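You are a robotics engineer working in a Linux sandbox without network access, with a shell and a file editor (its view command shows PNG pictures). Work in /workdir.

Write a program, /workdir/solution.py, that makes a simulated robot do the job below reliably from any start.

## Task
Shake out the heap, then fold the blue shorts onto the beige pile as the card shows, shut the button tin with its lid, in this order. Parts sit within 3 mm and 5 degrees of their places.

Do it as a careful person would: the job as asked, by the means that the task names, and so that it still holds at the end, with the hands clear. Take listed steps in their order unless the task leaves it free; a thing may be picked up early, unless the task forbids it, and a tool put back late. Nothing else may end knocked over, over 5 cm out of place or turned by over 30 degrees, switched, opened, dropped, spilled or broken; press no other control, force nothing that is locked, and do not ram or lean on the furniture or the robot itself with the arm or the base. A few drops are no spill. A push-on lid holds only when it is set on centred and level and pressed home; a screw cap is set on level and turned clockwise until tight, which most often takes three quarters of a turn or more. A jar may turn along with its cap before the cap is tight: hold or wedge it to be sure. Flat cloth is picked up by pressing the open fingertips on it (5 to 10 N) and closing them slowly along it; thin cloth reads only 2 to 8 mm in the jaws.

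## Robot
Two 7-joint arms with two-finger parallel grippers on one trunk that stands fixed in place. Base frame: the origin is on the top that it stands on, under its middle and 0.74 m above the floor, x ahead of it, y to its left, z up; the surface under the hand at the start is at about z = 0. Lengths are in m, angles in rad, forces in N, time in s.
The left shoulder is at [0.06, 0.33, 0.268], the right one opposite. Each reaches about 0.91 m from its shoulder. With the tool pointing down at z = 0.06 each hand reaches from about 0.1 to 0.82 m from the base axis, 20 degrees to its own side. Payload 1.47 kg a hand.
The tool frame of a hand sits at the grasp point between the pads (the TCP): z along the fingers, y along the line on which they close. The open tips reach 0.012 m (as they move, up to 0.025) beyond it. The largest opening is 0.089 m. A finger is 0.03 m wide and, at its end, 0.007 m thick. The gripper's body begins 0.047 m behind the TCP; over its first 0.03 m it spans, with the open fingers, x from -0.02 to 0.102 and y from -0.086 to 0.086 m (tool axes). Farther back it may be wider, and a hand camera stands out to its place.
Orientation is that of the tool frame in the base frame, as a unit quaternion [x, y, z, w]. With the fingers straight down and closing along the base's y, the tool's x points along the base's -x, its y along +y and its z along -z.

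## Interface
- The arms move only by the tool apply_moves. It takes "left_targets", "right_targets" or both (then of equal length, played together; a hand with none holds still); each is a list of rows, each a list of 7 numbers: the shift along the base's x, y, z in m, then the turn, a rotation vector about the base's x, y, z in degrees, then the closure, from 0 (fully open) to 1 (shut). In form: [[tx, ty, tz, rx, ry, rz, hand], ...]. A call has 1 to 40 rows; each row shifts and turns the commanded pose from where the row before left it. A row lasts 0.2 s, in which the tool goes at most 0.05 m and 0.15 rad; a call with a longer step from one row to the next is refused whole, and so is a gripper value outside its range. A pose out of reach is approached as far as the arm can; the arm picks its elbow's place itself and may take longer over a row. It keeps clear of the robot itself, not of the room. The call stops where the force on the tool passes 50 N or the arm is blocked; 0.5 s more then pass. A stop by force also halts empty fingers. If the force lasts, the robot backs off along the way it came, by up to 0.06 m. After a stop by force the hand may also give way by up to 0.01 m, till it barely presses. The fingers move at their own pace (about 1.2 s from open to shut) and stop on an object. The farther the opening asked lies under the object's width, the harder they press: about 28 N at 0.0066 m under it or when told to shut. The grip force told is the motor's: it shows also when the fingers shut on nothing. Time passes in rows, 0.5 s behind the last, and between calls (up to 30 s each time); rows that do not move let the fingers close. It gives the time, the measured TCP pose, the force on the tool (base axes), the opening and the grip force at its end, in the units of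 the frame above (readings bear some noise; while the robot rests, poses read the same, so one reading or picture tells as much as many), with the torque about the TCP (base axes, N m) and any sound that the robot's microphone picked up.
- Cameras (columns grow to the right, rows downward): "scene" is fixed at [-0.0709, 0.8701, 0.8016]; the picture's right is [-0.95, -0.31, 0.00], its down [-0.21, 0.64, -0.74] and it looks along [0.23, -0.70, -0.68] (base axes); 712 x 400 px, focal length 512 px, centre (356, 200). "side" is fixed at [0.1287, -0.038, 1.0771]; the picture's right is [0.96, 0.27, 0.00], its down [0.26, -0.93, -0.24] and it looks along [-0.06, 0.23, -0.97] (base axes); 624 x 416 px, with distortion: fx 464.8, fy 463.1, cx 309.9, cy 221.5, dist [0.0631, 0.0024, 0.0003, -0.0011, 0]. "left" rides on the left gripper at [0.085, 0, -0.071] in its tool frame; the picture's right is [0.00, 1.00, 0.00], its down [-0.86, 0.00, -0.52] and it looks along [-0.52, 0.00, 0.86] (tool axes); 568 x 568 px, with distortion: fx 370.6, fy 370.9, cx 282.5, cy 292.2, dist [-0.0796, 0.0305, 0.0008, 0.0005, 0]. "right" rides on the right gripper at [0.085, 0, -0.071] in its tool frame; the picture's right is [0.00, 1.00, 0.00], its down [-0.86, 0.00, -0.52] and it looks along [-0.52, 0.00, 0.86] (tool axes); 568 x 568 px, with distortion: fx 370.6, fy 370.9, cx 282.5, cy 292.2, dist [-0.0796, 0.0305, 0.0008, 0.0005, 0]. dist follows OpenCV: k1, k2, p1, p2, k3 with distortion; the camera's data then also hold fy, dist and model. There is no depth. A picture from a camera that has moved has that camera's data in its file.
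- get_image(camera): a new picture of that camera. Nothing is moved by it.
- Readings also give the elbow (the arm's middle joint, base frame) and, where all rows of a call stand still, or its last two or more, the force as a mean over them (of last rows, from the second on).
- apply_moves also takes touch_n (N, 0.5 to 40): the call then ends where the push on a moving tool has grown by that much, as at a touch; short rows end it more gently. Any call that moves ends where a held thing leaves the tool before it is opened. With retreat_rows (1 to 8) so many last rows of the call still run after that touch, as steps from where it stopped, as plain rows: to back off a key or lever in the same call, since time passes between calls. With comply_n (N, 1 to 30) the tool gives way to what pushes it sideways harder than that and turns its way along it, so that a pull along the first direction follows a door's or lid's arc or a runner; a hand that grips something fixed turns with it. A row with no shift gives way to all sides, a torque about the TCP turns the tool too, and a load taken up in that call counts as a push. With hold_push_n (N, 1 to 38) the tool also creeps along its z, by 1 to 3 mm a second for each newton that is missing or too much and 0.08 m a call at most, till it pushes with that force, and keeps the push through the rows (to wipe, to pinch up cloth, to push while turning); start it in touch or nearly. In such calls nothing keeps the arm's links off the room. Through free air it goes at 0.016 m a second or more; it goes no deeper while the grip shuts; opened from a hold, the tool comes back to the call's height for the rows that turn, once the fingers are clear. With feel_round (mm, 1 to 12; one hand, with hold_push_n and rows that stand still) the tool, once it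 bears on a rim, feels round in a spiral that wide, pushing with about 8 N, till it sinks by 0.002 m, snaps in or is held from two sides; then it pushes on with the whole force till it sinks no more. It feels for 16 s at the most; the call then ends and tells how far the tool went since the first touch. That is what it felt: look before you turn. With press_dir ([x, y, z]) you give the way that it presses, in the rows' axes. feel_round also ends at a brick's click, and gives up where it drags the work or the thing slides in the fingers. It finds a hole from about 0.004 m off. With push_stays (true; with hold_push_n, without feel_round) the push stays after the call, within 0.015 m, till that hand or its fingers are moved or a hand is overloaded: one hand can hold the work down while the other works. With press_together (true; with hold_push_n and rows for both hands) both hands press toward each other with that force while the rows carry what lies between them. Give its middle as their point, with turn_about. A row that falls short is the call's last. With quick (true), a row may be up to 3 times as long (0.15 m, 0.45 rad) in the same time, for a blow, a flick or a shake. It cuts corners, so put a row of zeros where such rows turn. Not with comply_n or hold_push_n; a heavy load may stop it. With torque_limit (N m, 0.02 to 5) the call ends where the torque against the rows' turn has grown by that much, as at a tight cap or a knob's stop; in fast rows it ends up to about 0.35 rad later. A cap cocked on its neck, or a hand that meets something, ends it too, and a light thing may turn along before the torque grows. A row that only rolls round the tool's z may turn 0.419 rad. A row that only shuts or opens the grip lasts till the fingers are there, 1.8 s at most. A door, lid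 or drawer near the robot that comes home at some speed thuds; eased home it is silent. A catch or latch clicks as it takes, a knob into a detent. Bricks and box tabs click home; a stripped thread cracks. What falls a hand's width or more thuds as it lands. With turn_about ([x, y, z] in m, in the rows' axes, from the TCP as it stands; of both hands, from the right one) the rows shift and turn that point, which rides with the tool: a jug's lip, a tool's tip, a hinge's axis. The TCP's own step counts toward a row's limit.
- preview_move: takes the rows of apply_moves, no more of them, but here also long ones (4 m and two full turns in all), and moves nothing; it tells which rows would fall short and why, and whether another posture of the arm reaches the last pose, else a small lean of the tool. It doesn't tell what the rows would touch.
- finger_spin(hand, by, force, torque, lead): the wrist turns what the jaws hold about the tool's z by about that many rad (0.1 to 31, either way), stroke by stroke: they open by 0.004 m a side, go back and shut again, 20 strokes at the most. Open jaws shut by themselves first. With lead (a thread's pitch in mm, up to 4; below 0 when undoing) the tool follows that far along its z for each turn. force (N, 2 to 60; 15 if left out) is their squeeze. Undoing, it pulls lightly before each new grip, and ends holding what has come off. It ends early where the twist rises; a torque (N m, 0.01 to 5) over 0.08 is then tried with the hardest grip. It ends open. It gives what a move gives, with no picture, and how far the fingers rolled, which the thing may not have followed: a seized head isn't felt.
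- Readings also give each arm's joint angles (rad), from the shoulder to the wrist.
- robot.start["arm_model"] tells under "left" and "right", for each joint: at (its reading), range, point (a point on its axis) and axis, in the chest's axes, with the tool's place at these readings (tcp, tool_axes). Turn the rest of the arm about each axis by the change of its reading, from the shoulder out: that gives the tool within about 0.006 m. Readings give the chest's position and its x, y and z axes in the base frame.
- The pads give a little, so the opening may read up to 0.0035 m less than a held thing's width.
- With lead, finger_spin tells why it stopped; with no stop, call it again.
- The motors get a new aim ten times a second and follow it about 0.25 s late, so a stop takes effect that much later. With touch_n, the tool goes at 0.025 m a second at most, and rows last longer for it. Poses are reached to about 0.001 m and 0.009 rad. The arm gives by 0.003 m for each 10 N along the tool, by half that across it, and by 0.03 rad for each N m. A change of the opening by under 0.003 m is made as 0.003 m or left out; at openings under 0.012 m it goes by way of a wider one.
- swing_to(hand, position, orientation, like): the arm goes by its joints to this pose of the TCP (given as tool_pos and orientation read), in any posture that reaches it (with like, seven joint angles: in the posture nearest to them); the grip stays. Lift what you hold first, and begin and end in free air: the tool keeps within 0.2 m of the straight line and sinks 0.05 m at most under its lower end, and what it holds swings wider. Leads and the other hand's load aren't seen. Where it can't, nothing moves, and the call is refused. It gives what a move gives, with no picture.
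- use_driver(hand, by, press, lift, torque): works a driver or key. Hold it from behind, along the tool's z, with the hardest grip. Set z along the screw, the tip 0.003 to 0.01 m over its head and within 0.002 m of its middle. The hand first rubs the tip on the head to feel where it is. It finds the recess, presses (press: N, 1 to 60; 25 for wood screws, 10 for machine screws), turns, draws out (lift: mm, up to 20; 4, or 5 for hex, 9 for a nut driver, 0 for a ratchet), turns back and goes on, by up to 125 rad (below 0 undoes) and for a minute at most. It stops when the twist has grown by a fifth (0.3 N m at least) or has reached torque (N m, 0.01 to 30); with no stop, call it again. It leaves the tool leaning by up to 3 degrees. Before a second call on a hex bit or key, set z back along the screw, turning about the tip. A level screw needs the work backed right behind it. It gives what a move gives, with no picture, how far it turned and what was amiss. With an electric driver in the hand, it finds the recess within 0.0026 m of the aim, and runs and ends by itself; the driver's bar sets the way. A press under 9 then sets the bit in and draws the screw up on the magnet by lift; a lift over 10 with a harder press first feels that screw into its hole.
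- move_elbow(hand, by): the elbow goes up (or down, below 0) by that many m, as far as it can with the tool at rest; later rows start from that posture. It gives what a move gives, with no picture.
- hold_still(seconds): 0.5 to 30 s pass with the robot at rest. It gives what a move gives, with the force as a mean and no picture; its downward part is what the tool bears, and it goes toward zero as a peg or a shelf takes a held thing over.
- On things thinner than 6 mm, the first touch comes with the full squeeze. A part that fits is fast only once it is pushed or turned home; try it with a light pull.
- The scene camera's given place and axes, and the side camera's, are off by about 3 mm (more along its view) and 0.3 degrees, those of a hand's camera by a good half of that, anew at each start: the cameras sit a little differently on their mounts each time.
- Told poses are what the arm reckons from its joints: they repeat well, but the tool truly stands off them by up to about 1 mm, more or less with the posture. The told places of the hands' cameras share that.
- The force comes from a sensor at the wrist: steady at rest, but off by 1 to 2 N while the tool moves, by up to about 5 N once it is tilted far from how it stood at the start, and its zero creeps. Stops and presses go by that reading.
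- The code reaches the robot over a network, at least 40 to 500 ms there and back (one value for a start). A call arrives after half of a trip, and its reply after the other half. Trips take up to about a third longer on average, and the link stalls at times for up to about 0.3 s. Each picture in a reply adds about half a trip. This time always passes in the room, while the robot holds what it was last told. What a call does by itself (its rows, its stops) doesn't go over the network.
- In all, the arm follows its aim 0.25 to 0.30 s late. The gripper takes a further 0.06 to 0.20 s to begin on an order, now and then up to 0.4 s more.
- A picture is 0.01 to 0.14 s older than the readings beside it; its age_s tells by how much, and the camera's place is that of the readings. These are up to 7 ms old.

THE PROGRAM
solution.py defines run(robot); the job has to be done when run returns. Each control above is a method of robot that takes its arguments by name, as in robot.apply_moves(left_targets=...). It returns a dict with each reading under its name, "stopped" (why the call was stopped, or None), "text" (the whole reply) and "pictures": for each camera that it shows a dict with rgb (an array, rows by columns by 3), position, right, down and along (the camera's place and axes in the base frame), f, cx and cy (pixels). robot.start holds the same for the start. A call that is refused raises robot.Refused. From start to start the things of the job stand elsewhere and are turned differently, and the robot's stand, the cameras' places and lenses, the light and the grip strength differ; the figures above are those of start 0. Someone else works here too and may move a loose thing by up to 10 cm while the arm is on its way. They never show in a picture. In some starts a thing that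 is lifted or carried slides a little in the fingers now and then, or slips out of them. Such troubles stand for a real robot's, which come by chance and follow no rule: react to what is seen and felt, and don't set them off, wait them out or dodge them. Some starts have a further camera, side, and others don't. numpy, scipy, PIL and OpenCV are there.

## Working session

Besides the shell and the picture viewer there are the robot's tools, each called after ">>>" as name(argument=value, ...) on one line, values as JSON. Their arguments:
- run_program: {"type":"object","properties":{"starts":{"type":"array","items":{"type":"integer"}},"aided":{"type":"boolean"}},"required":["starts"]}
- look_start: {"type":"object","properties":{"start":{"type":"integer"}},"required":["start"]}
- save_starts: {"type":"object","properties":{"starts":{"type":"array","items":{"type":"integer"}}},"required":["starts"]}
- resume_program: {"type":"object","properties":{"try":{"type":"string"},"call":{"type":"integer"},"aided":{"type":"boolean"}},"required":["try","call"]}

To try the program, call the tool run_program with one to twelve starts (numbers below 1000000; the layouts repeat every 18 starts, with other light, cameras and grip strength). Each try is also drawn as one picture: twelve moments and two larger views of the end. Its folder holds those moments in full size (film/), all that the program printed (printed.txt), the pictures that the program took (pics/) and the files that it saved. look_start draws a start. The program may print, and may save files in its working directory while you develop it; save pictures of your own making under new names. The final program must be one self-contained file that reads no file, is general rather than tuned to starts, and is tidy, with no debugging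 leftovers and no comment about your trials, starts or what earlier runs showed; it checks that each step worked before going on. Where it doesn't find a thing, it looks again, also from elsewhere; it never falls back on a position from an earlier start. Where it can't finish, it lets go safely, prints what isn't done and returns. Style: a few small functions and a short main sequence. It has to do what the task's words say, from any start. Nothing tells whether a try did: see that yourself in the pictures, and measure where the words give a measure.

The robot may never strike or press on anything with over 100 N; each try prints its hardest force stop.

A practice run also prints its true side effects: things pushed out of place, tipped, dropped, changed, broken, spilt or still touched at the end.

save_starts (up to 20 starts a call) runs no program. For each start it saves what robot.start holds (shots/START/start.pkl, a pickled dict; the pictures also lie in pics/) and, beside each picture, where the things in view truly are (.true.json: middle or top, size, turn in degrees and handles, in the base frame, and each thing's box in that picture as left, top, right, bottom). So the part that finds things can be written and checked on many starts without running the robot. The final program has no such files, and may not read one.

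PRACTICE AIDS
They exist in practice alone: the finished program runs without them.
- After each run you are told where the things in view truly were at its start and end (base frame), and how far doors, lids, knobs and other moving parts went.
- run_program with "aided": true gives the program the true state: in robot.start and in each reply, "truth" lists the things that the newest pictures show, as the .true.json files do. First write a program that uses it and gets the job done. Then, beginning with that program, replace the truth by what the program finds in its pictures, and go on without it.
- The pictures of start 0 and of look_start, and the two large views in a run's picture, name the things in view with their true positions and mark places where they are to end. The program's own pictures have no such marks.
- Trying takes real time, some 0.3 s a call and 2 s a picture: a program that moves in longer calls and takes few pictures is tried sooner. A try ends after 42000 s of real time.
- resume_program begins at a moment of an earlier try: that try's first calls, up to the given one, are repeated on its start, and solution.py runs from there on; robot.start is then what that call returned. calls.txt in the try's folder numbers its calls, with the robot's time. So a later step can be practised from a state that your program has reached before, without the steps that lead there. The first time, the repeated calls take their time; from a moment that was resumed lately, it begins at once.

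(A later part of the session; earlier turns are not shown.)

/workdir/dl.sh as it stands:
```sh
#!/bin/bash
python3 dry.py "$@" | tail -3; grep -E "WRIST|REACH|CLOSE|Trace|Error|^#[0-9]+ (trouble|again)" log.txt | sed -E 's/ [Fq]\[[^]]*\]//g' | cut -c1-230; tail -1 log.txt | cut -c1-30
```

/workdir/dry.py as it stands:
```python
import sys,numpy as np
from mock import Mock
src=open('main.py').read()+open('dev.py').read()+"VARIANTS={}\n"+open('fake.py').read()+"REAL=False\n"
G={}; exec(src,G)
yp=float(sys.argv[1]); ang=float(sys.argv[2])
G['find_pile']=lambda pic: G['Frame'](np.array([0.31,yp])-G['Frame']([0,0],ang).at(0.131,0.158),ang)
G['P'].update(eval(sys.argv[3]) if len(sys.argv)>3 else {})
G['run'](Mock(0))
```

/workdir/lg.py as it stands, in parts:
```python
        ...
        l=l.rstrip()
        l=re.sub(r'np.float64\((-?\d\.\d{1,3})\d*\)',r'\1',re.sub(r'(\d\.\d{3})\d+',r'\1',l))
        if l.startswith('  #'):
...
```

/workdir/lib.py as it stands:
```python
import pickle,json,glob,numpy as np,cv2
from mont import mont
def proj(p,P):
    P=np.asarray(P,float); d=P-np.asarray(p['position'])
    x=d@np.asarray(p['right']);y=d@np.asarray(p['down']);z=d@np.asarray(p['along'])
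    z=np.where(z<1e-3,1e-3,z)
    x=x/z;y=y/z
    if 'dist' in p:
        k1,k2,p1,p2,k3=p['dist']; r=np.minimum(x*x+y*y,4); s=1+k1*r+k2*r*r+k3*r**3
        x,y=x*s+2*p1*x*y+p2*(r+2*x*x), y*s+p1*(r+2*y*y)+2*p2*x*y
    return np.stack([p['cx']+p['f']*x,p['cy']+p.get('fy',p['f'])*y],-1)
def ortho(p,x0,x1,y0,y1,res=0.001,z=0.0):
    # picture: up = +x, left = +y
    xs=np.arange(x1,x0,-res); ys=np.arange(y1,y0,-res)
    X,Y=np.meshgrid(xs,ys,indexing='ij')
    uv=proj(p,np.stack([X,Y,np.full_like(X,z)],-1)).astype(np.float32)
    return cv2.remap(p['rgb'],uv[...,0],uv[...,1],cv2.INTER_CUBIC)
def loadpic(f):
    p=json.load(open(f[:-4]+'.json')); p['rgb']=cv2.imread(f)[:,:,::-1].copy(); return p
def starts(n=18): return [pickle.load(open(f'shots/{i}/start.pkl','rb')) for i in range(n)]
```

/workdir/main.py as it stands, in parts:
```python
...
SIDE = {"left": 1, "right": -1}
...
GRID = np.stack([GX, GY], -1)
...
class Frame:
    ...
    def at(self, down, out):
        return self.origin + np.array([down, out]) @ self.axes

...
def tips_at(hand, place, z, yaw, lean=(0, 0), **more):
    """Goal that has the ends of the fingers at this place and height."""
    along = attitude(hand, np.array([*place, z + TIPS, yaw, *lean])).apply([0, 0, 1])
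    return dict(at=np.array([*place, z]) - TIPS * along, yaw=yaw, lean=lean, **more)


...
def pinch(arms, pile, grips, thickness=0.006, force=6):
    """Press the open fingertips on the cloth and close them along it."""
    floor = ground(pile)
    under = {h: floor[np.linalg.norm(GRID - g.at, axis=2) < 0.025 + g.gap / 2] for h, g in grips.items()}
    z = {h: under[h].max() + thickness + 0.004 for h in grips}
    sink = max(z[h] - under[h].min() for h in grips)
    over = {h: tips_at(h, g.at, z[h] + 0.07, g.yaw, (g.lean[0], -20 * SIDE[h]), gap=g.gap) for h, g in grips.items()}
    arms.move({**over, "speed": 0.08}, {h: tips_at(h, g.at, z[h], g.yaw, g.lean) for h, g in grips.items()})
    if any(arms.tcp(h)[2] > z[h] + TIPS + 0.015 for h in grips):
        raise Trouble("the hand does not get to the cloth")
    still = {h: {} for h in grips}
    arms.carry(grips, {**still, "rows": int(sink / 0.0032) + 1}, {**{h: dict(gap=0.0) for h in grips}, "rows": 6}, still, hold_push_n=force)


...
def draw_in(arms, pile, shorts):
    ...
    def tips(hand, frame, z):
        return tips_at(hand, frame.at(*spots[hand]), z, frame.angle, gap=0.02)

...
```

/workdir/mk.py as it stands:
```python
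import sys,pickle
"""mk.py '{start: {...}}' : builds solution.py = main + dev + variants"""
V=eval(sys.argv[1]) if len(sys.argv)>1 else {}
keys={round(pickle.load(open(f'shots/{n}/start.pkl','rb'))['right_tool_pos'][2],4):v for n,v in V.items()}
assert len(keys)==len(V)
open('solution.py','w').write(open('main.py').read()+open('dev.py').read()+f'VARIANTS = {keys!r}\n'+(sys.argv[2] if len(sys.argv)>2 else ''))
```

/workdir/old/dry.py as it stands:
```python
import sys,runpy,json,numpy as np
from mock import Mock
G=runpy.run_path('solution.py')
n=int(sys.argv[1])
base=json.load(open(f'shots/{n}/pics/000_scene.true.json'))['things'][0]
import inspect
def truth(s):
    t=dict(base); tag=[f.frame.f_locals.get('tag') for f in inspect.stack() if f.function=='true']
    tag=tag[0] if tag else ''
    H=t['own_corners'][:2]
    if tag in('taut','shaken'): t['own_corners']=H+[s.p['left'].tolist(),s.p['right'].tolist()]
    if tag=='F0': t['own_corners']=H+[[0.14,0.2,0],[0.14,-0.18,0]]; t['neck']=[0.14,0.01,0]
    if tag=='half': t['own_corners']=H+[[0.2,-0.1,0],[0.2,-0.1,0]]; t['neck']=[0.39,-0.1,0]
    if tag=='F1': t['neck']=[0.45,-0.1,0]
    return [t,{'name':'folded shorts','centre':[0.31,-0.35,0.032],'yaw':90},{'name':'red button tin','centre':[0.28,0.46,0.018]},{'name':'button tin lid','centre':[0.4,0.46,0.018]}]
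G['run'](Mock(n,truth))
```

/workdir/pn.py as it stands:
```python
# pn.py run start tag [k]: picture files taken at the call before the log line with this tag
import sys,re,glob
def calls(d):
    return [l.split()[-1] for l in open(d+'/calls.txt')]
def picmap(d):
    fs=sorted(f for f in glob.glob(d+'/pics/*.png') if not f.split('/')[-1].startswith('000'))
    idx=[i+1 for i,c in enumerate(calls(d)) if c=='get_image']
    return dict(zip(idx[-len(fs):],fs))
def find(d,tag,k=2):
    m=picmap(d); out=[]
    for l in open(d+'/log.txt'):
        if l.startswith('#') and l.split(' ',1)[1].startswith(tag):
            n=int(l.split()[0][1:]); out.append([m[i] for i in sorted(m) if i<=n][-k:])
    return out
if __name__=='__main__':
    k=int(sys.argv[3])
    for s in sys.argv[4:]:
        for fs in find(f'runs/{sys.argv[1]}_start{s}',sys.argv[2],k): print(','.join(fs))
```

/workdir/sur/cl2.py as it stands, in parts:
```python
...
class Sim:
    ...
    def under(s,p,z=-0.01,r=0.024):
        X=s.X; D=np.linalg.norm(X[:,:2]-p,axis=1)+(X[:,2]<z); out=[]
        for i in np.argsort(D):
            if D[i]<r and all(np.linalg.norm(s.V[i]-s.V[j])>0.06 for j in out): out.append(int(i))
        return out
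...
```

```bash
cd /workdir; python3 - <<'EOF'
s=open('main.py').read()
s=s.replace('''    under = {h: floor[np.linalg.norm(GRID - g.at, axis=2) < 0.025 + g.gap / 2] for h, g in grips.items()}
    z = {h: under[h].max() + thickness + 0.004 for h in grips}
    sink = max(z[h] - under[h].min() for h in grips)
''','''    away = {h: np.linalg.norm(GRID - g.at, axis=2) for h, g in grips.items()}
    z = {h: floor[away[h] < 0.025 + g.gap / 2].max() + thickness + 0.004 for h, g in grips.items()}
    sink = max(z[h] - floor[away[h] < 0.008].min() for h in grips)
''')
s=s.replace("return tips_at(hand, frame.at(*spots[hand]), z, frame.angle, gap=0.02)","return tips_at(hand, frame.at(*spots[hand]), z, frame.angle + 70 * SIDE[hand], gap=0.02)")
open('main.py','w').write(s)
EOF
for a in "-0.37 8 {'wy':0.0,'wx':0.15}" "-0.26 -8 {'wy':0.06,'wx':0.25}" ; do echo "== $a"; ./dl.sh $a; done; python3 mk.py "{}"
```

```text
== -0.37 8 {'wy':0.0,'wx':0.15}
finished
  #63 t93.9 r4 | l [0.141,-0.236,0.044] w3.0 | r [0.429,-0.33,0.074] w3.0 WRIST left 0.35 at [ 0.14 -0.23  0.11]
  #67 t102.6 r5 | l [0.157,0.082,0.036] w3.0 | r [0.447,0.145,0.036] w3.0 WRIST left 0.35 at [ 0.14 -0.21  0.12]
  #96 t141.3 r7 | r [0.294,-0.
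== -0.26 -8 {'wy':0.06,'wx':0.25}
finished
  #63 t95.7 r4 | l [0.141,-0.126,0.044] w3.0 | r [0.448,-0.225,0.074] w3.0 WRIST left 0.25 at [ 0.14 -0.12  0.11]
  #67 t104.6 r5 | l [0.159,0.188,0.036] w3.0 | r [0.465,0.256,0.036] w3.0 WRIST left 0.32 at [ 0.14 -0.08  0.13]
  #96 t143.1 r7 | r [0.292,-0.
```

>>> run_program(starts=[0,1,2,4,6,7,8,9,10,11,12,17], aided=true)

```text
start 0: the program ran to its end; ended at 150 s after 76 calls; force stops 0; side effects: blue shorts is still touched; picture: runs/022_start0/film.png
truly, at the start (base frame, m): blue shorts middle [0.283, 0.048, 0.029], its own corners (two of the hem, then the upper outer ends) [[0.33, 0.019, 0.001], [0.309, 0.113, 0.001], [0.295, 0.149, 0.036], [0.327, 0.046, 0.003]], the middle of its top edge [0.265, 0.134, 0.042], 20% lying open; red button tin middle [0.3, 0.502, 0.018], turned 54.0 degrees; button tin lid middle [0.396, 0.44, 0.016], turned 83.0 degrees; lid mat middle [0.396, 0.44, 0.004], turned 83.0 degrees
truly, at the end (base frame, m): blue shorts middle [0.356, 0.01, 0.009], its own corners (two of the hem, then the upper outer ends) [[0.531, -0.247, -0.079], [0.524, 0.258, -0.112], [0.137, 0.198, 0.01], [0.141, -0.131, 0.105]], the middle of its top edge [0.124, 0.003, 0.003], 69% lying open; red button tin middle [0.3, 0.502, 0.018], turned 54.0 degrees; button tin lid middle [0.396, 0.44, 0.016], turned 83.0 degrees; folded shorts middle [0.31, -0.265, 0.032], turned 86.0 degrees; folded shorts middle [0.304, -0.259, 0.016], turned 83.0 degrees; linen board middle [0.304, -0.261, 0.004], turned 85.0 degrees; shorts folding card middle [-0.18, 0.035, 0.041], turned 89.0 degrees
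ended: SystemError('out of practice time')

start 1: the program ran to its end; ended at 216 s after 135 calls; force stops 0; side effects: none; picture: runs/022_start1/film.png
truly, at the start (base frame, m): blue shorts middle [0.283, 0.048, 0.029], its own corners (two of the hem, then the upper outer ends) [[0.33, 0.018, 0.001], [0.31, 0.113, 0.001], [0.295, 0.149, 0.036], [0.327, 0.046, 0.003]], the middle of its top edge [0.266, 0.133, 0.042], 20% lying open; red button tin middle [0.28, 0.463, 0.018], turned 74.0 degrees; button tin lid middle [0.424, 0.44, 0.016], turned 74.0 degrees; red band t-shirt middle [0.023, 0.573, 0.037], its own corners (two of the hem, then the upper outer ends) [[-0.036, 0.547, 0.001], [0.015, 0.594, 0.001], [0.129, 0.561, 0.006], [0.049, 0.532, 0.001]], the middle of its top edge [0.035, 0.559, 0.076], 16% lying open
truly, at the end (base frame, m): blue shorts middle [0.314, -0.382, 0.052], its own corners (two of the hem, then the upper outer ends) [[0.261, -0.281, 0.042], [0.297, -0.214, 0.034], [0.165, -0.297, 0.034], [0.165, -0.361, 0.064]], the middle of its top edge [0.163, -0.495, 0.04], 32% lying open; red button tin middle [0.28, 0.464, 0.018], turned 74.0 degrees; button tin lid middle [0.28, 0.465, 0.032], turned 74.0 degrees; lid mat middle [0.424, 0.44, 0.004], turned 74.0 degrees; red band t-shirt middle [0.023, 0.573, 0.037], its own corners (two of the hem, then the upper outer ends) [[-0.036, 0.547, 0.001], [0.015, 0.594, 0.001], [0.129, 0.561, 0.006], [0.049, 0.532, 0.001]], the middle of its top edge [0.035, 0.559, 0.076], 16% lying open; folded shorts middle [0.307, -0.372, 0.032], turned 89.0 degrees; folded shorts middle [0.302, -0.366, 0.016], turned 86.0 degrees; linen board middle [0.302, -0.368,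 0.004], turned 88.0 degrees
finished

start 2: the program ran to its end; ended at 186 s after 116 calls; force stops 0; side effects: blue shorts is still touched; picture: runs/022_start2/film.png
truly, at the start (base frame, m): blue shorts middle [0.283, 0.048, 0.029], its own corners (two of the hem, then the upper outer ends) [[0.33, 0.019, 0.001], [0.309, 0.113, 0.001], [0.295, 0.149, 0.036], [0.327, 0.046, 0.003]], the middle of its top edge [0.265, 0.134, 0.042], 20% lying open; red button tin middle [0.279, 0.472, 0.018], turned 106.0 degrees; button tin lid middle [0.428, 0.473, 0.016], turned 102.0 degrees; red band t-shirt middle [0.023, 0.573, 0.037], its own corners (two of the hem, then the upper outer ends) [[-0.036, 0.547, 0.001], [0.014, 0.594, 0.001], [0.128, 0.561, 0.006], [0.049, 0.532, 0.001]], the middle of its top edge [0.035, 0.559, 0.076], 16% lying open
truly, at the end (base frame, m): blue shorts middle [0.438, 0.004, 0.006], its own corners (two of the hem, then the upper outer ends) [[0.593, -0.325, 0.079], [0.141, 0.156, 0.021], [0.515, 0.232, -0.09], [0.482, 0.059, 0.001]], the middle of its top edge [0.497, 0.14, -0.043], 53% lying open; red button tin middle [0.279, 0.472, 0.018], turned 106.0 degrees; button tin lid middle [0.428, 0.473, 0.016], turned 102.0 degrees; folded shorts middle [0.305, -0.327, 0.032], turned 93.0 degrees; folded shorts middle [0.299, -0.322, 0.016], turned 91.0 degrees; linen board middle [0.299, -0.325, 0.004], turned 92.0 degrees
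ended: SystemError('out of practice time')

start 4: the program ran to its end; ended at 290 s after 202 calls; force stops 0; side effects: none; picture: runs/022_start4/film.png
truly, at the start (base frame, m): blue shorts middle [0.285, 0.035, 0.031], its own corners (two of the hem, then the upper outer ends) [[0.333, 0.024, 0.001], [0.321, 0.154, 0.002], [0.218, 0.158, 0.006], [0.196, 0.008, 0.004]], the middle of its top edge [0.26, 0.102, 0.001], 18% lying open; red button tin middle [0.253, 0.478, 0.018], turned 66.0 degrees; button tin lid middle [0.374, 0.494, 0.016], turned 59.0 degrees; lid mat middle [0.374, 0.494, 0.004], turned 59.0 degrees
truly, at the end (base frame, m): blue shorts middle [0.326, -0.377, 0.051], its own corners (two of the hem, then the upper outer ends) [[0.254, -0.29, 0.041], [0.27, -0.187, 0.009], [0.159, -0.318, 0.052], [0.176, -0.388, 0.064]], the middle of its top edge [0.191, -0.507, 0.04], 34% lying open; red button tin middle [0.254, 0.479, 0.018], turned 65.0 degrees; button tin lid middle [0.254, 0.48, 0.032], turned 64.0 degrees; red band t-shirt middle [0.023, 0.573, 0.037], its own corners (two of the hem, then the upper outer ends) [[-0.036, 0.547, 0.001], [0.014, 0.594, 0.001], [0.128, 0.561, 0.006], [0.049, 0.532, 0.001]], the middle of its top edge [0.035, 0.559, 0.076], 16% lying open; lid mat middle [0.374, 0.494, 0.004], turned 59.0 degrees; folded shorts middle [0.313, -0.358, 0.032], turned 97.0 degrees; folded shorts middle [0.306, -0.353, 0.016], turned 95.0 degrees; linen board middle [0.307, -0.355, 0.004], turned 96.0 degrees
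finished

start 6: the program ran to its end; ended at 247 s after 135 calls; force stops 0; side effects: none; picture: runs/022_start6/film.png
truly, at the start (base frame, m): blue shorts middle [0.277, 0.072, 0.029], its own corners (two of the hem, then the upper outer ends) [[0.23, 0.101, 0.001], [0.251, 0.007, 0.001], [0.265, -0.029, 0.036], [0.233, 0.074, 0.003]], the middle of its top edge [0.295, -0.014, 0.042], 20% lying open; red button tin middle [0.263, 0.483, 0.018], turned 94.0 degrees; button tin lid middle [0.355, 0.462, 0.016], turned 82.0 degrees; red band t-shirt middle [0.023, 0.573, 0.037], its own corners (two of the hem, then the upper outer ends) [[-0.036, 0.547, 0.001], [0.015, 0.594, 0.001], [0.129, 0.561, 0.006], [0.049, 0.532, 0.001]], the middle of its top edge [0.035, 0.559, 0.076], 16% lying open
truly, at the end (base frame, m): blue shorts middle [0.324, -0.374, 0.052], its own corners (two of the hem, then the upper outer ends) [[0.307, -0.291, 0.041], [0.329, -0.206, 0.051], [0.167, -0.295, 0.038], [0.168, -0.359, 0.063]], the middle of its top edge [0.171, -0.493, 0.042], 32% lying open; red button tin middle [0.264, 0.484, 0.018], turned 95.0 degrees; button tin lid middle [0.264, 0.484, 0.032], turned 87.0 degrees; lid mat middle [0.355, 0.462, 0.004], turned 82.0 degrees; red band t-shirt middle [0.023, 0.573, 0.037], its own corners (two of the hem, then the upper outer ends) [[-0.036, 0.547, 0.001], [0.015, 0.594, 0.001], [0.129, 0.561, 0.006], [0.049, 0.532, 0.001]], the middle of its top edge [0.035, 0.559, 0.076], 16% lying open; folded shorts middle [0.313, -0.355, 0.032], turned 90.0 degrees; folded shorts middle [0.307, -0.35, 0.016], turned 87.0 degrees; linen board middle [0.308, -0.353, 0.004], turned 89.0 degrees
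finished

start 7: the program ran to its end; ended at 205 s after 135 calls; force stops 0; side effects: none; picture: runs/022_start7/film.png
truly, at the start (base frame, m): blue shorts middle [0.283, 0.048, 0.029], its own corners (two of the hem, then the upper outer ends) [[0.33, 0.018, 0.001], [0.31, 0.113, 0.001], [0.295, 0.149, 0.036], [0.327, 0.046, 0.003]], the middle of its top edge [0.266, 0.133, 0.042], 20% lying open; red button tin middle [0.257, 0.46, 0.018], turned 69.0 degrees; button tin lid middle [0.367, 0.451, 0.016], turned 100.0 degrees; red band t-shirt middle [0.023, 0.573, 0.037], its own corners (two of the hem, then the upper outer ends) [[-0.036, 0.547, 0.001], [0.015, 0.594, 0.001], [0.129, 0.561, 0.006], [0.049, 0.532, 0.001]], the middle of its top edge [0.035, 0.559, 0.076], 16% lying open
truly, at the end (base frame, m): blue shorts middle [0.331, -0.313, 0.052], its own corners (two of the hem, then the upper outer ends) [[0.28, -0.22, 0.041], [0.301, -0.124, 0.017], [0.172, -0.253, 0.035], [0.188, -0.311, 0.069]], the middle of its top edge [0.189, -0.448, 0.04], 32% lying open; red button tin middle [0.258, 0.46, 0.018], turned 69.0 degrees; button tin lid middle [0.258, 0.459, 0.032], turned 104.0 degrees; lid mat middle [0.367, 0.451, 0.004], turned 100.0 degrees; red band t-shirt middle [0.023, 0.573, 0.037], its own corners (two of the hem, then the upper outer ends) [[-0.036, 0.547, 0.001], [0.015, 0.594, 0.001], [0.129, 0.561, 0.006], [0.049, 0.532, 0.001]], the middle of its top edge [0.035, 0.559, 0.076], 16% lying open; folded shorts middle [0.319, -0.299, 0.032], turned 93.0 degrees; folded shorts middle [0.313, -0.294, 0.016], turned 91.0 degrees; linen board middle [0.314, -0.296, 0.004], turned 92.0 degrees
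finished

start 8: the program ran to its end; ended at 216 s after 146 calls; force stops 0; side effects: none; picture: runs/022_start8/film.png
truly, at the start (base frame, m): blue shorts middle [0.285, 0.035, 0.031], its own corners (two of the hem, then the upper outer ends) [[0.333, 0.023, 0.001], [0.321, 0.154, 0.002], [0.218, 0.158, 0.006], [0.196, 0.008, 0.004]], the middle of its top edge [0.26, 0.102, 0.001], 18% lying open; red button tin middle [0.295, 0.497, 0.018], turned 83.0 degrees; button tin lid middle [0.401, 0.433, 0.016], turned 76.0 degrees; red band t-shirt middle [0.023, 0.573, 0.037], its own corners (two of the hem, then the upper outer ends) [[-0.036, 0.547, 0.001], [0.015, 0.594, 0.001], [0.129, 0.561, 0.006], [0.049, 0.532, 0.001]], the middle of its top edge [0.035, 0.559, 0.076], 16% lying open
truly, at the end (base frame, m): blue shorts middle [0.36, -0.057, -0.005], its own corners (two of the hem, then the upper outer ends) [[0.523, 0.195, -0.11], [0.527, -0.303, -0.107], [0.149, -0.247, 0.016], [0.138, 0.119, 0.017]], the middle of its top edge [0.12, -0.062, 0.003], 74% lying open; red button tin middle [0.295, 0.497, 0.018], turned 83.0 degrees; button tin lid middle [0.401, 0.433, 0.016], turned 76.0 degrees; folded shorts middle [0.328, -0.372, 0.032], turned 96.0 degrees; folded shorts middle [0.322, -0.367, 0.016], turned 93.0 degrees; linen board middle [0.323, -0.37, 0.004], turned 95.0 degrees
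ended: SystemError('out of practice time')

start 9: the program ran to its end; ended at 205 s after 137 calls; force stops 0; side effects: none; picture: runs/022_start9/film.png
truly, at the start (base frame, m): blue shorts middle [0.285, 0.035, 0.031], its own corners (two of the hem, then the upper outer ends) [[0.333, 0.023, 0.001], [0.321, 0.154, 0.002], [0.218, 0.158, 0.006], [0.196, 0.008, 0.004]], the middle of its top edge [0.26, 0.102, 0.001], 18% lying open; red button tin middle [0.273, 0.445, 0.018], turned 90.0 degrees; button tin lid middle [0.424, 0.466, 0.016], turned 92.0 degrees; red band t-shirt middle [0.023, 0.573, 0.037], its own corners (two of the hem, then the upper outer ends) [[-0.036, 0.547, 0.001], [0.015, 0.594, 0.001], [0.129, 0.561, 0.006], [0.049, 0.532, 0.001]], the middle of its top edge [0.035, 0.559, 0.076], 16% lying open
truly, at the end (base frame, m): blue shorts middle [0.32, -0.384, 0.05], its own corners (two of the hem, then the upper outer ends) [[0.443, -0.509, 0.019], [0.298, -0.197, 0.026], [0.168, -0.27, 0.036], [0.16, -0.333, 0.053]], the middle of its top edge [0.142, -0.463, 0.041], 35% lying open; red button tin middle [0.273, 0.445, 0.018], turned 90.0 degrees; button tin lid middle [0.273, 0.445, 0.032], turned 91.0 degrees; lid mat middle [0.424, 0.466, 0.004], turned 92.0 degrees; red band t-shirt middle [0.023, 0.573, 0.037], its own corners (two of the hem, then the upper outer ends) [[-0.036, 0.547, 0.001], [0.015, 0.594, 0.001], [0.129, 0.561, 0.006], [0.049, 0.532, 0.001]], the middle of its top edge [0.035, 0.559, 0.076], 16% lying open; folded shorts middle [0.305, -0.37, 0.032], turned 81.0 degrees; folded shorts middle [0.303, -0.355, 0.016], turned 80.0 degrees; linen board middle [0.304, -0.356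, 0.004], turned 82.0 degrees
finished

start 10: the program ran to its end; ended at 277 s after 139 calls; force stops 0; side effects: none; picture: runs/022_start10/film.png
truly, at the start (base frame, m): blue shorts middle [0.277, 0.072, 0.029], its own corners (two of the hem, then the upper outer ends) [[0.23, 0.101, 0.001], [0.251, 0.007, 0.001], [0.265, -0.029, 0.036], [0.233, 0.074, 0.003]], the middle of its top edge [0.295, -0.014, 0.042], 20% lying open; red button tin middle [0.292, 0.499, 0.018], turned 74.0 degrees; button tin lid middle [0.428, 0.5, 0.016], turned 100.0 degrees; red band t-shirt middle [0.023, 0.573, 0.037], its own corners (two of the hem, then the upper outer ends) [[-0.036, 0.547, 0.001], [0.015, 0.594, 0.001], [0.129, 0.561, 0.006], [0.049, 0.532, 0.001]], the middle of its top edge [0.035, 0.559, 0.076], 16% lying open
truly, at the end (base frame, m): blue shorts middle [0.328, -0.39, 0.054], its own corners (two of the hem, then the upper outer ends) [[0.334, -0.382, 0.041], [0.298, -0.218, 0.046], [0.169, -0.318, 0.037], [0.175, -0.381, 0.065]], the middle of its top edge [0.185, -0.515, 0.041], 31% lying open; red button tin middle [0.292, 0.499, 0.018], turned 74.0 degrees; button tin lid middle [0.292, 0.499, 0.032], turned 103.0 degrees; lid mat middle [0.428, 0.5, 0.004], turned 100.0 degrees; red band t-shirt middle [0.023, 0.573, 0.037], its own corners (two of the hem, then the upper outer ends) [[-0.036, 0.547, 0.001], [0.015, 0.594, 0.001], [0.129, 0.561, 0.006], [0.049, 0.532, 0.001]], the middle of its top edge [0.035, 0.559, 0.076], 16% lying open; folded shorts middle [0.32, -0.374, 0.032], turned 93.0 degrees; folded shorts middle [0.313, -0.368, 0.016], turned 91.0 degrees; linen board middle [0.314, -0.371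, 0.004], turned 92.0 degrees
finished

start 11: the program ran to its end; ended at 182 s after 125 calls; force stops 0; side effects: blue shorts is still touched; picture: runs/022_start11/film.png
truly, at the start (base frame, m): blue shorts middle [0.285, 0.035, 0.031], its own corners (two of the hem, then the upper outer ends) [[0.333, 0.023, 0.001], [0.321, 0.154, 0.002], [0.218, 0.158, 0.006], [0.196, 0.008, 0.004]], the middle of its top edge [0.26, 0.102, 0.001], 18% lying open; red button tin middle [0.293, 0.498, 0.018], turned 107.0 degrees; button tin lid middle [0.411, 0.481, 0.016], turned 86.0 degrees; red band t-shirt middle [0.023, 0.573, 0.037], its own corners (two of the hem, then the upper outer ends) [[-0.036, 0.547, 0.001], [0.015, 0.594, 0.001], [0.129, 0.561, 0.006], [0.049, 0.532, 0.001]], the middle of its top edge [0.035, 0.559, 0.076], 16% lying open
truly, at the end (base frame, m): blue shorts middle [0.37, -0.04, 0.01], its own corners (two of the hem, then the upper outer ends) [[0.511, -0.29, -0.12], [0.525, 0.223, -0.109], [0.146, 0.131, 0.014], [0.182, -0.193, 0.092]], the middle of its top edge [0.159, -0.056, 0.002], 63% lying open; red button tin middle [0.293, 0.498, 0.018], turned 107.0 degrees; button tin lid middle [0.411, 0.481, 0.016], turned 86.0 degrees; folded shorts middle [0.308, -0.32, 0.032], turned 98.0 degrees; folded shorts middle [0.301, -0.315, 0.016], turned 96.0 degrees; linen board middle [0.302, -0.318, 0.004], turned 97.0 degrees; shorts folding card middle [-0.164, 0.051, 0.041], turned 90.0 degrees
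ended: SystemError('out of practice time')

start 12: the program ran to its end; ended at 276 s after 193 calls; force stops 0; side effects: none; picture: runs/022_start12/film.png
truly, at the start (base frame, m): blue shorts middle [0.283, 0.048, 0.029], its own corners (two of the hem, then the upper outer ends) [[0.33, 0.018, 0.001], [0.31, 0.113, 0.001], [0.295, 0.149, 0.036], [0.327, 0.046, 0.003]], the middle of its top edge [0.266, 0.133, 0.042], 20% lying open; red button tin middle [0.263, 0.492, 0.018], turned 114.0 degrees; button tin lid middle [0.378, 0.444, 0.016], turned 90.0 degrees; red band t-shirt middle [0.023, 0.573, 0.037], its own corners (two of the hem, then the upper outer ends) [[-0.036, 0.547, 0.001], [0.015, 0.594, 0.001], [0.129, 0.561, 0.006], [0.049, 0.532, 0.001]], the middle of its top edge [0.035, 0.559, 0.076], 16% lying open
truly, at the end (base frame, m): blue shorts middle [0.317, -0.341, 0.05], its own corners (two of the hem, then the upper outer ends) [[0.471, -0.451, 0.009], [0.3, -0.146, 0.015], [0.173, -0.225, 0.01], [0.146, -0.332, 0.06]], the middle of its top edge [0.144, -0.41, 0.04], 38% lying open; red button tin middle [0.264, 0.492, 0.018], turned 114.0 degrees; button tin lid middle [0.406, 0.48, 0.015], turned 156.0 degrees; lid mat middle [0.379, 0.444, 0.004], turned 90.0 degrees; red band t-shirt middle [0.023, 0.573, 0.037], its own corners (two of the hem, then the upper outer ends) [[-0.036, 0.547, 0.001], [0.015, 0.594, 0.001], [0.129, 0.561, 0.006], [0.049, 0.532, 0.001]], the middle of its top edge [0.035, 0.559, 0.076], 16% lying open; folded shorts middle [0.304, -0.317, 0.032], turned 83.0 degrees; folded shorts middle [0.298, -0.311, 0.016], turned 81.0 degrees; linen board middle [0.298, -0.314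, 0.004], turned 82.0 degrees
Not done: shut the tin (the lid is not seen).
finished

start 17: the program ran to its end; ended at 163 s after 84 calls; force stops 0; side effects: blue shorts is still touched; picture: runs/022_start17/film.png
truly, at the start (base frame, m): blue shorts middle [0.285, 0.035, 0.031], its own corners (two of the hem, then the upper outer ends) [[0.333, 0.023, 0.001], [0.321, 0.154, 0.002], [0.218, 0.158, 0.006], [0.196, 0.008, 0.004]], the middle of its top edge [0.26, 0.102, 0.001], 18% lying open; red button tin middle [0.271, 0.456, 0.018], turned 98.0 degrees; button tin lid middle [0.37, 0.451, 0.016], turned 74.0 degrees; red band t-shirt middle [0.023, 0.573, 0.037], its own corners (two of the hem, then the upper outer ends) [[-0.036, 0.547, 0.001], [0.015, 0.594, 0.001], [0.129, 0.561, 0.006], [0.049, 0.532, 0.001]], the middle of its top edge [0.035, 0.559, 0.076], 16% lying open
truly, at the end (base frame, m): blue shorts middle [0.371, -0.046, 0.01], its own corners (two of the hem, then the upper outer ends) [[0.508, -0.297, -0.101], [0.519, 0.198, -0.119], [0.148, 0.128, 0.014], [0.175, -0.199, 0.103]], the middle of its top edge [0.157, -0.057, 0.002], 64% lying open; red button tin middle [0.271, 0.456, 0.018], turned 98.0 degrees; button tin lid middle [0.37, 0.451, 0.016], turned 74.0 degrees; folded shorts middle [0.332, -0.323, 0.032], turned 90.0 degrees; folded shorts middle [0.325, -0.318, 0.016], turned 88.0 degrees; linen board middle [0.326, -0.321, 0.004], turned 89.0 degrees
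ended: SystemError('out of practice time')
```

```bash
cd /workdir; for s in 0 1 2 4 6 7 8 9 10 11 12 17; do echo "== $s"; grep -E "^#[0-9]+ (open|trouble|again|seam|leg held|doubled|hip|stretched|done)" runs/022_start$s/log.txt | sed -E 's/ TRUE.*//; s/np.float64//g; s/([0-9]\.[0-9]{3})[0-9]+/\1/g; s/ends=.*//' | cut -c1-150; done; python3 dual.py 0.05,0.62,-0.2,0.37 0.0013 4 $(python3 pn.py 022 doubled 2 1 4 6 7 9 10 12)
```

```text
== 0
#56 open origin [0.187,0.02] angle -5.3 fit=0.951 waist=0.369 good=True
#67 open origin [0.131,0.021] angle -2.8 fit=0.928 waist=0.362 good=True
#71 seam taken w7.9 8.3 downs={'left': 0.025,'right': (0.320)} 
#73 trouble the cloth is not in the fingers
== 1
#58 open origin [0.196,-0.016] angle -5.6 fit=0.944 waist=0.365 good=True
#69 open origin [0.141,-0.021] angle 0.3 fit=0.919 waist=0.354 good=True
#73 seam taken w8.3 2.4 downs={'left': 0.025,'right': (0.294)} 
#76 leg held w8.3 2.4 
#81 doubled origin [0.126,0.007] angle -8.4 fit=0.839
#85 hip taken w4.1 10.9 at=[0.441 0.230] slope=0.301 seam=0.282
#89 stretched w4.1 10.4 spots={'left': array([0.257    ,0.276]),'right': array([0.241    ,0.017])}
#101 done pile [0.17,-0.52] -1.25 off [[-9,2],[0,12]] fit 0.852
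== 2
#60 open origin [0.252,0.018] angle -19.2 fit=0.954 waist=0.364 good=False
#61 again None
#112 open origin [0.185,0.049] angle 21.2 fit=0.575 waist=0.238 good=False
#113 again None
== 4
#58 trouble the hanging shorts are not seen
#125 open origin [0.167,-0.081] angle -1.0 fit=0.962 waist=0.358 good=True
#136 open origin [0.148,-0.086] angle 3.4 fit=0.923 waist=0.340 good=True
#140 seam taken w7.9 2.3 downs={'left': 0.025,'right': (0.271)} 
#143 leg held w7.9 2.3 
#148 doubled origin [0.143,-0.057] angle -3.8 fit=0.845
#152 hip taken w4.9 7.9 at=[0.440 0.194] slope=0.323 seam=0.286
#156 stretched w4.3 7.6 spots={'left': array([0.257    ,0.272]),'right': array([0.241    ,0.018])}
#168 done pile [0.197,-0.524] 7.0 off [[-12,-13],[0,14]] fit 0.849
== 6
#58 open origin [0.196,-0.03] angle -6.3 fit=0.971 waist=0.366 good=True
#69 open origin [0.144,-0.036] angle 0.6 fit=0.931 waist=0.356 good=True
#73 seam taken w8.0 6.9 downs={'left': 0.025,'right': (0.292)} 
#76 leg held w7.6 2.3 
#81 doubled origin [0.133,-0.001] angle -7.2 fit=0.847
#85 hip taken w6.4 9.2 at=[0.443 0.226  ] slope=0.274 seam=0.281
#89 stretched w3.9 8.7 spots={'left': array([0.257    ,0.279]),'right': array([0.241    ,0.021])}
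#101 done pile [0.177,-0.507] 0.0 off [[-14,-13],[-1,-7]] fit 0.880
== 7
#58 open origin [0.211,-0.007] angle -4.1 fit=0.977 waist=0.366 good=True
#69 open origin [0.147,-0.004] angle 0.3 fit=0.920 waist=0.348 good=True
#73 seam taken w6.8 6.1 downs={'left': 0.025,'right': (0.295)} 
#76 leg held w6.5 3.4 
#81 doubled origin [0.135,0.033] angle -8.5 fit=0.873
#85 hip taken w6.5 11.0 at=[0.451 0.254] slope=0.390 seam=0.282
#89 stretched w4.2 9.1 spots={'left': array([0.257    ,0.276]),'right': array([0.241    ,0.020])}
#101 done pile [0.194,-0.459] 3.0 off [[-7,-4],[3,21]] fit 0.855
== 8
#60 open origin [0.194,-0.035] angle -5.7 fit=0.941 waist=0.359 good=True
#71 open origin [0.154,-0.044] angle 3.9 fit=0.928 waist=0.348 good=True
#75 seam taken w8.8 6.4 downs={'left': 0.025,'right': (0.277)} 
#77 trouble the cloth is not in the fingers
#130 open origin [0.229,-0.06] angle -1.0 fit=0.952 waist=0.360 good=True
#141 open origin [0.137,-0.059] angle 0.3 fit=0.890 waist=0.350 good=True
#143 trouble the hand does not get to the cloth
== 9
#60 open origin [0.237,-0.023] angle -14.0 fit=0.921 waist=0.340 good=True
#71 open origin [0.163,-0.023] angle 4.2 fit=0.922 waist=0.358 good=True
#75 seam taken w8.0 7.0 downs={'left': 0.025,'right': (0.256)} 
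#78 leg held w3.2 3.8 
#83 doubled origin [0.143,-0.002] angle -5.7 fit=0.841
#87 hip taken w3.8 8.0 at=[0.447 0.230] slope=0.184 seam=0.277
#91 stretched w3.8 7.7 spots={'left': array([0.257    ,0.270]),'right': array([0.241    ,0.022])}
#103 done pile [0.154,-0.494] -7.0 off [[-17,-6],[27,7]] fit 0.826
== 10
#62 open origin [0.187,-0.064] angle -2.2 fit=0.959 waist=0.372 good=True
#73 open origin [0.156,-0.069] angle 4.5 fit=0.929 waist=0.359 good=True
#77 seam taken w8.8 5.9 downs={'left': 0.025,'right': (0.268)} 
#80 leg held w8.4 3.8 
#85 doubled origin [0.145,-0.037] angle -3.3 fit=0.871
#89 hip taken w4.9 10.1 at=[0.439 0.205] slope=0.290 seam=0.275
#93 stretched w3.8 7.7 spots={'left': array([0.257    ,0.266]),'right': array([0.241    ,0.018])}
#105 done pile [0.193,-0.531] 3.0 off [[-13,1],[-4,17]] fit 0.858
== 11
#58 trouble the hanging shorts are not seen
#105 open origin [0.181,-0.038] angle -3.5 fit=0.953 waist=0.360 good=True
#116 open origin [0.155,-0.041] angle 3.6 fit=0.918 waist=0.346 good=True
#120 seam taken w3.3 6.3 downs={'left': 0.025,'right': (0.256)} 
#122 trouble the cloth is not in the fingers
== 12
#58 open origin [0.253,-0.003] angle -14.1 fit=0.967 waist=0.369 good=True
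#69 open origin [0.161,-0.003] angle 3.5 fit=0.908 waist=0.358 good=True
#73 seam taken w8.8 5.3 downs={'left': 0.025,'right': (0.257)} 
#76 leg held w8.3 2.4 
#81 doubled origin [0.132,0.034] angle -9.7 fit=0.880
#85 hip taken w8.0 8.3 at=[0.451 0.237] slope=0.139 seam=0.270
#89 stretched w4.1 8.0 spots={'left': array([0.257    ,0.286]),'right': array([0.241    ,0.023])}
#101 done pile [0.149,-0.453] -6.75 off [[-21,-17],[33,15]] fit 0.800
#134 trouble the lid does not sit on the tin
#145 trouble the lid is not where it was seen
#156 trouble the lid is not where it was seen
#163 trouble the lid is not seen
#170 trouble the lid is not seen
#177 trouble the lid is not seen
#184 trouble the lid is not seen
#191 trouble the lid is not seen
== 17
#64 open origin [0.19,-0.037] angle -4.4 fit=0.949 waist=0.363 good=True
#75 open origin [0.153,-0.046] angle 3.6 fit=0.919 waist=0.348 good=True
#79 seam taken w8.3 6.9 downs={'left': 0.025,'right': (0.291)} 
#81 trouble the cloth is not in the fingers
```

View /workdir/v/a.png

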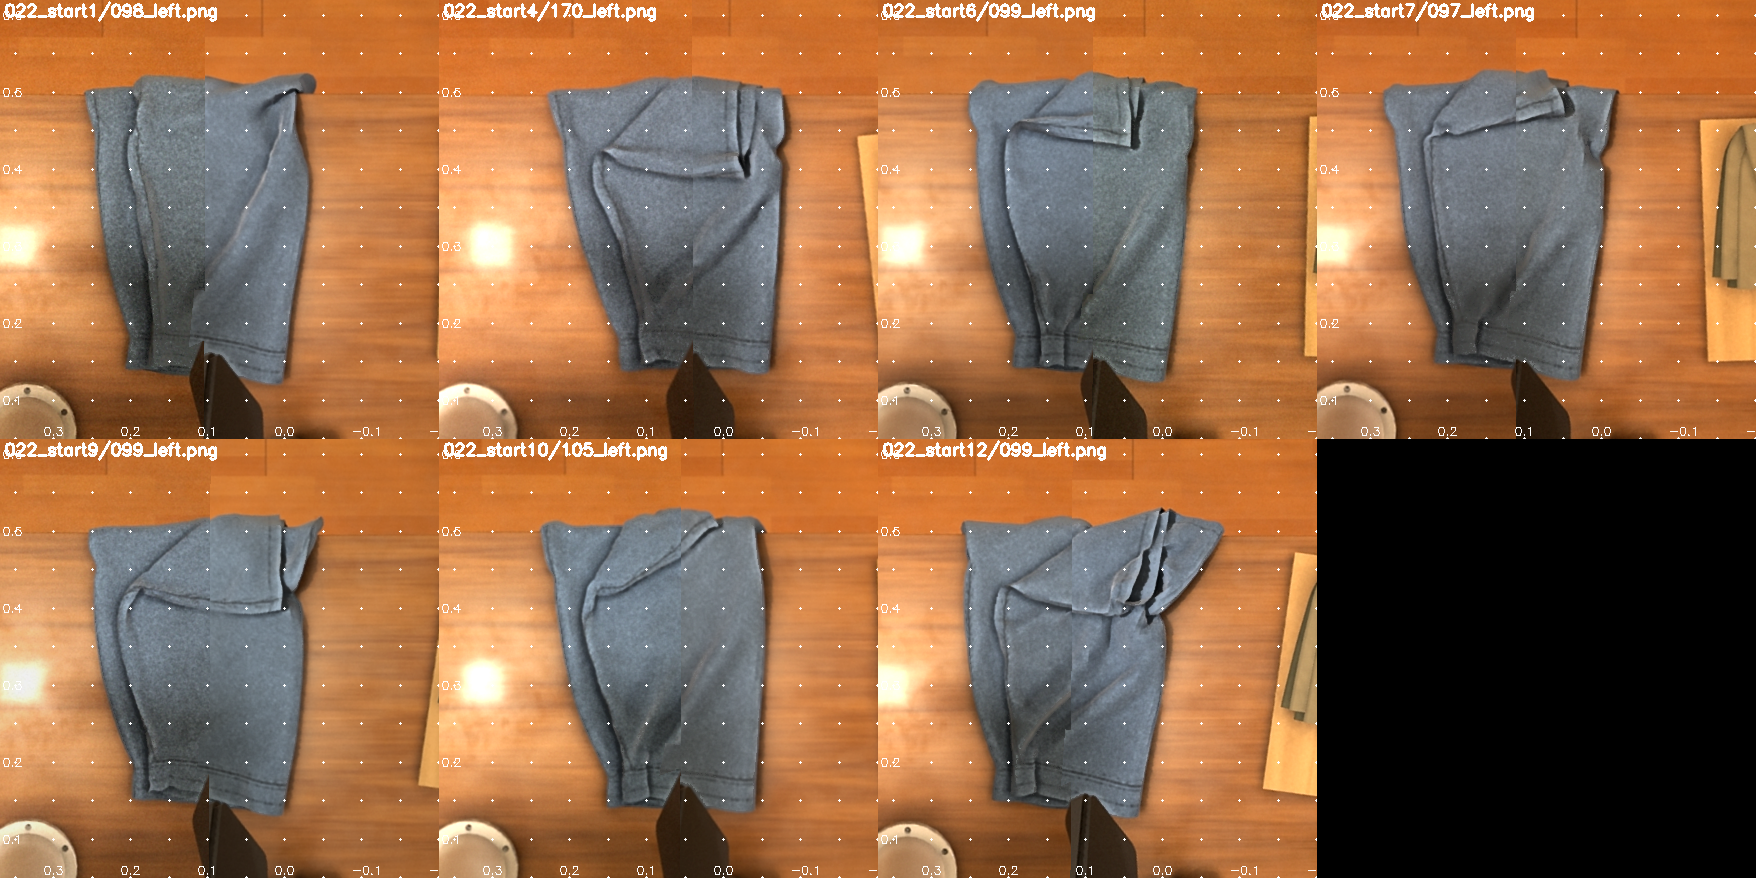

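```bash
cd /workdir; python3 fin.py 022 1 4 6 7 9 10 12; cp v/a.png v/b.png; python3 dual.py 0.05,0.62,-0.42,0.36 0.0018 4 $(python3 - <<'EOF'
from pn import find
for s in (0,1,4,6,7,8,9,10,11,12,17):
    print(','.join(find(f'runs/022_start{s}','open',2)[1]))
EOF
)
```

```text
(no output)
```

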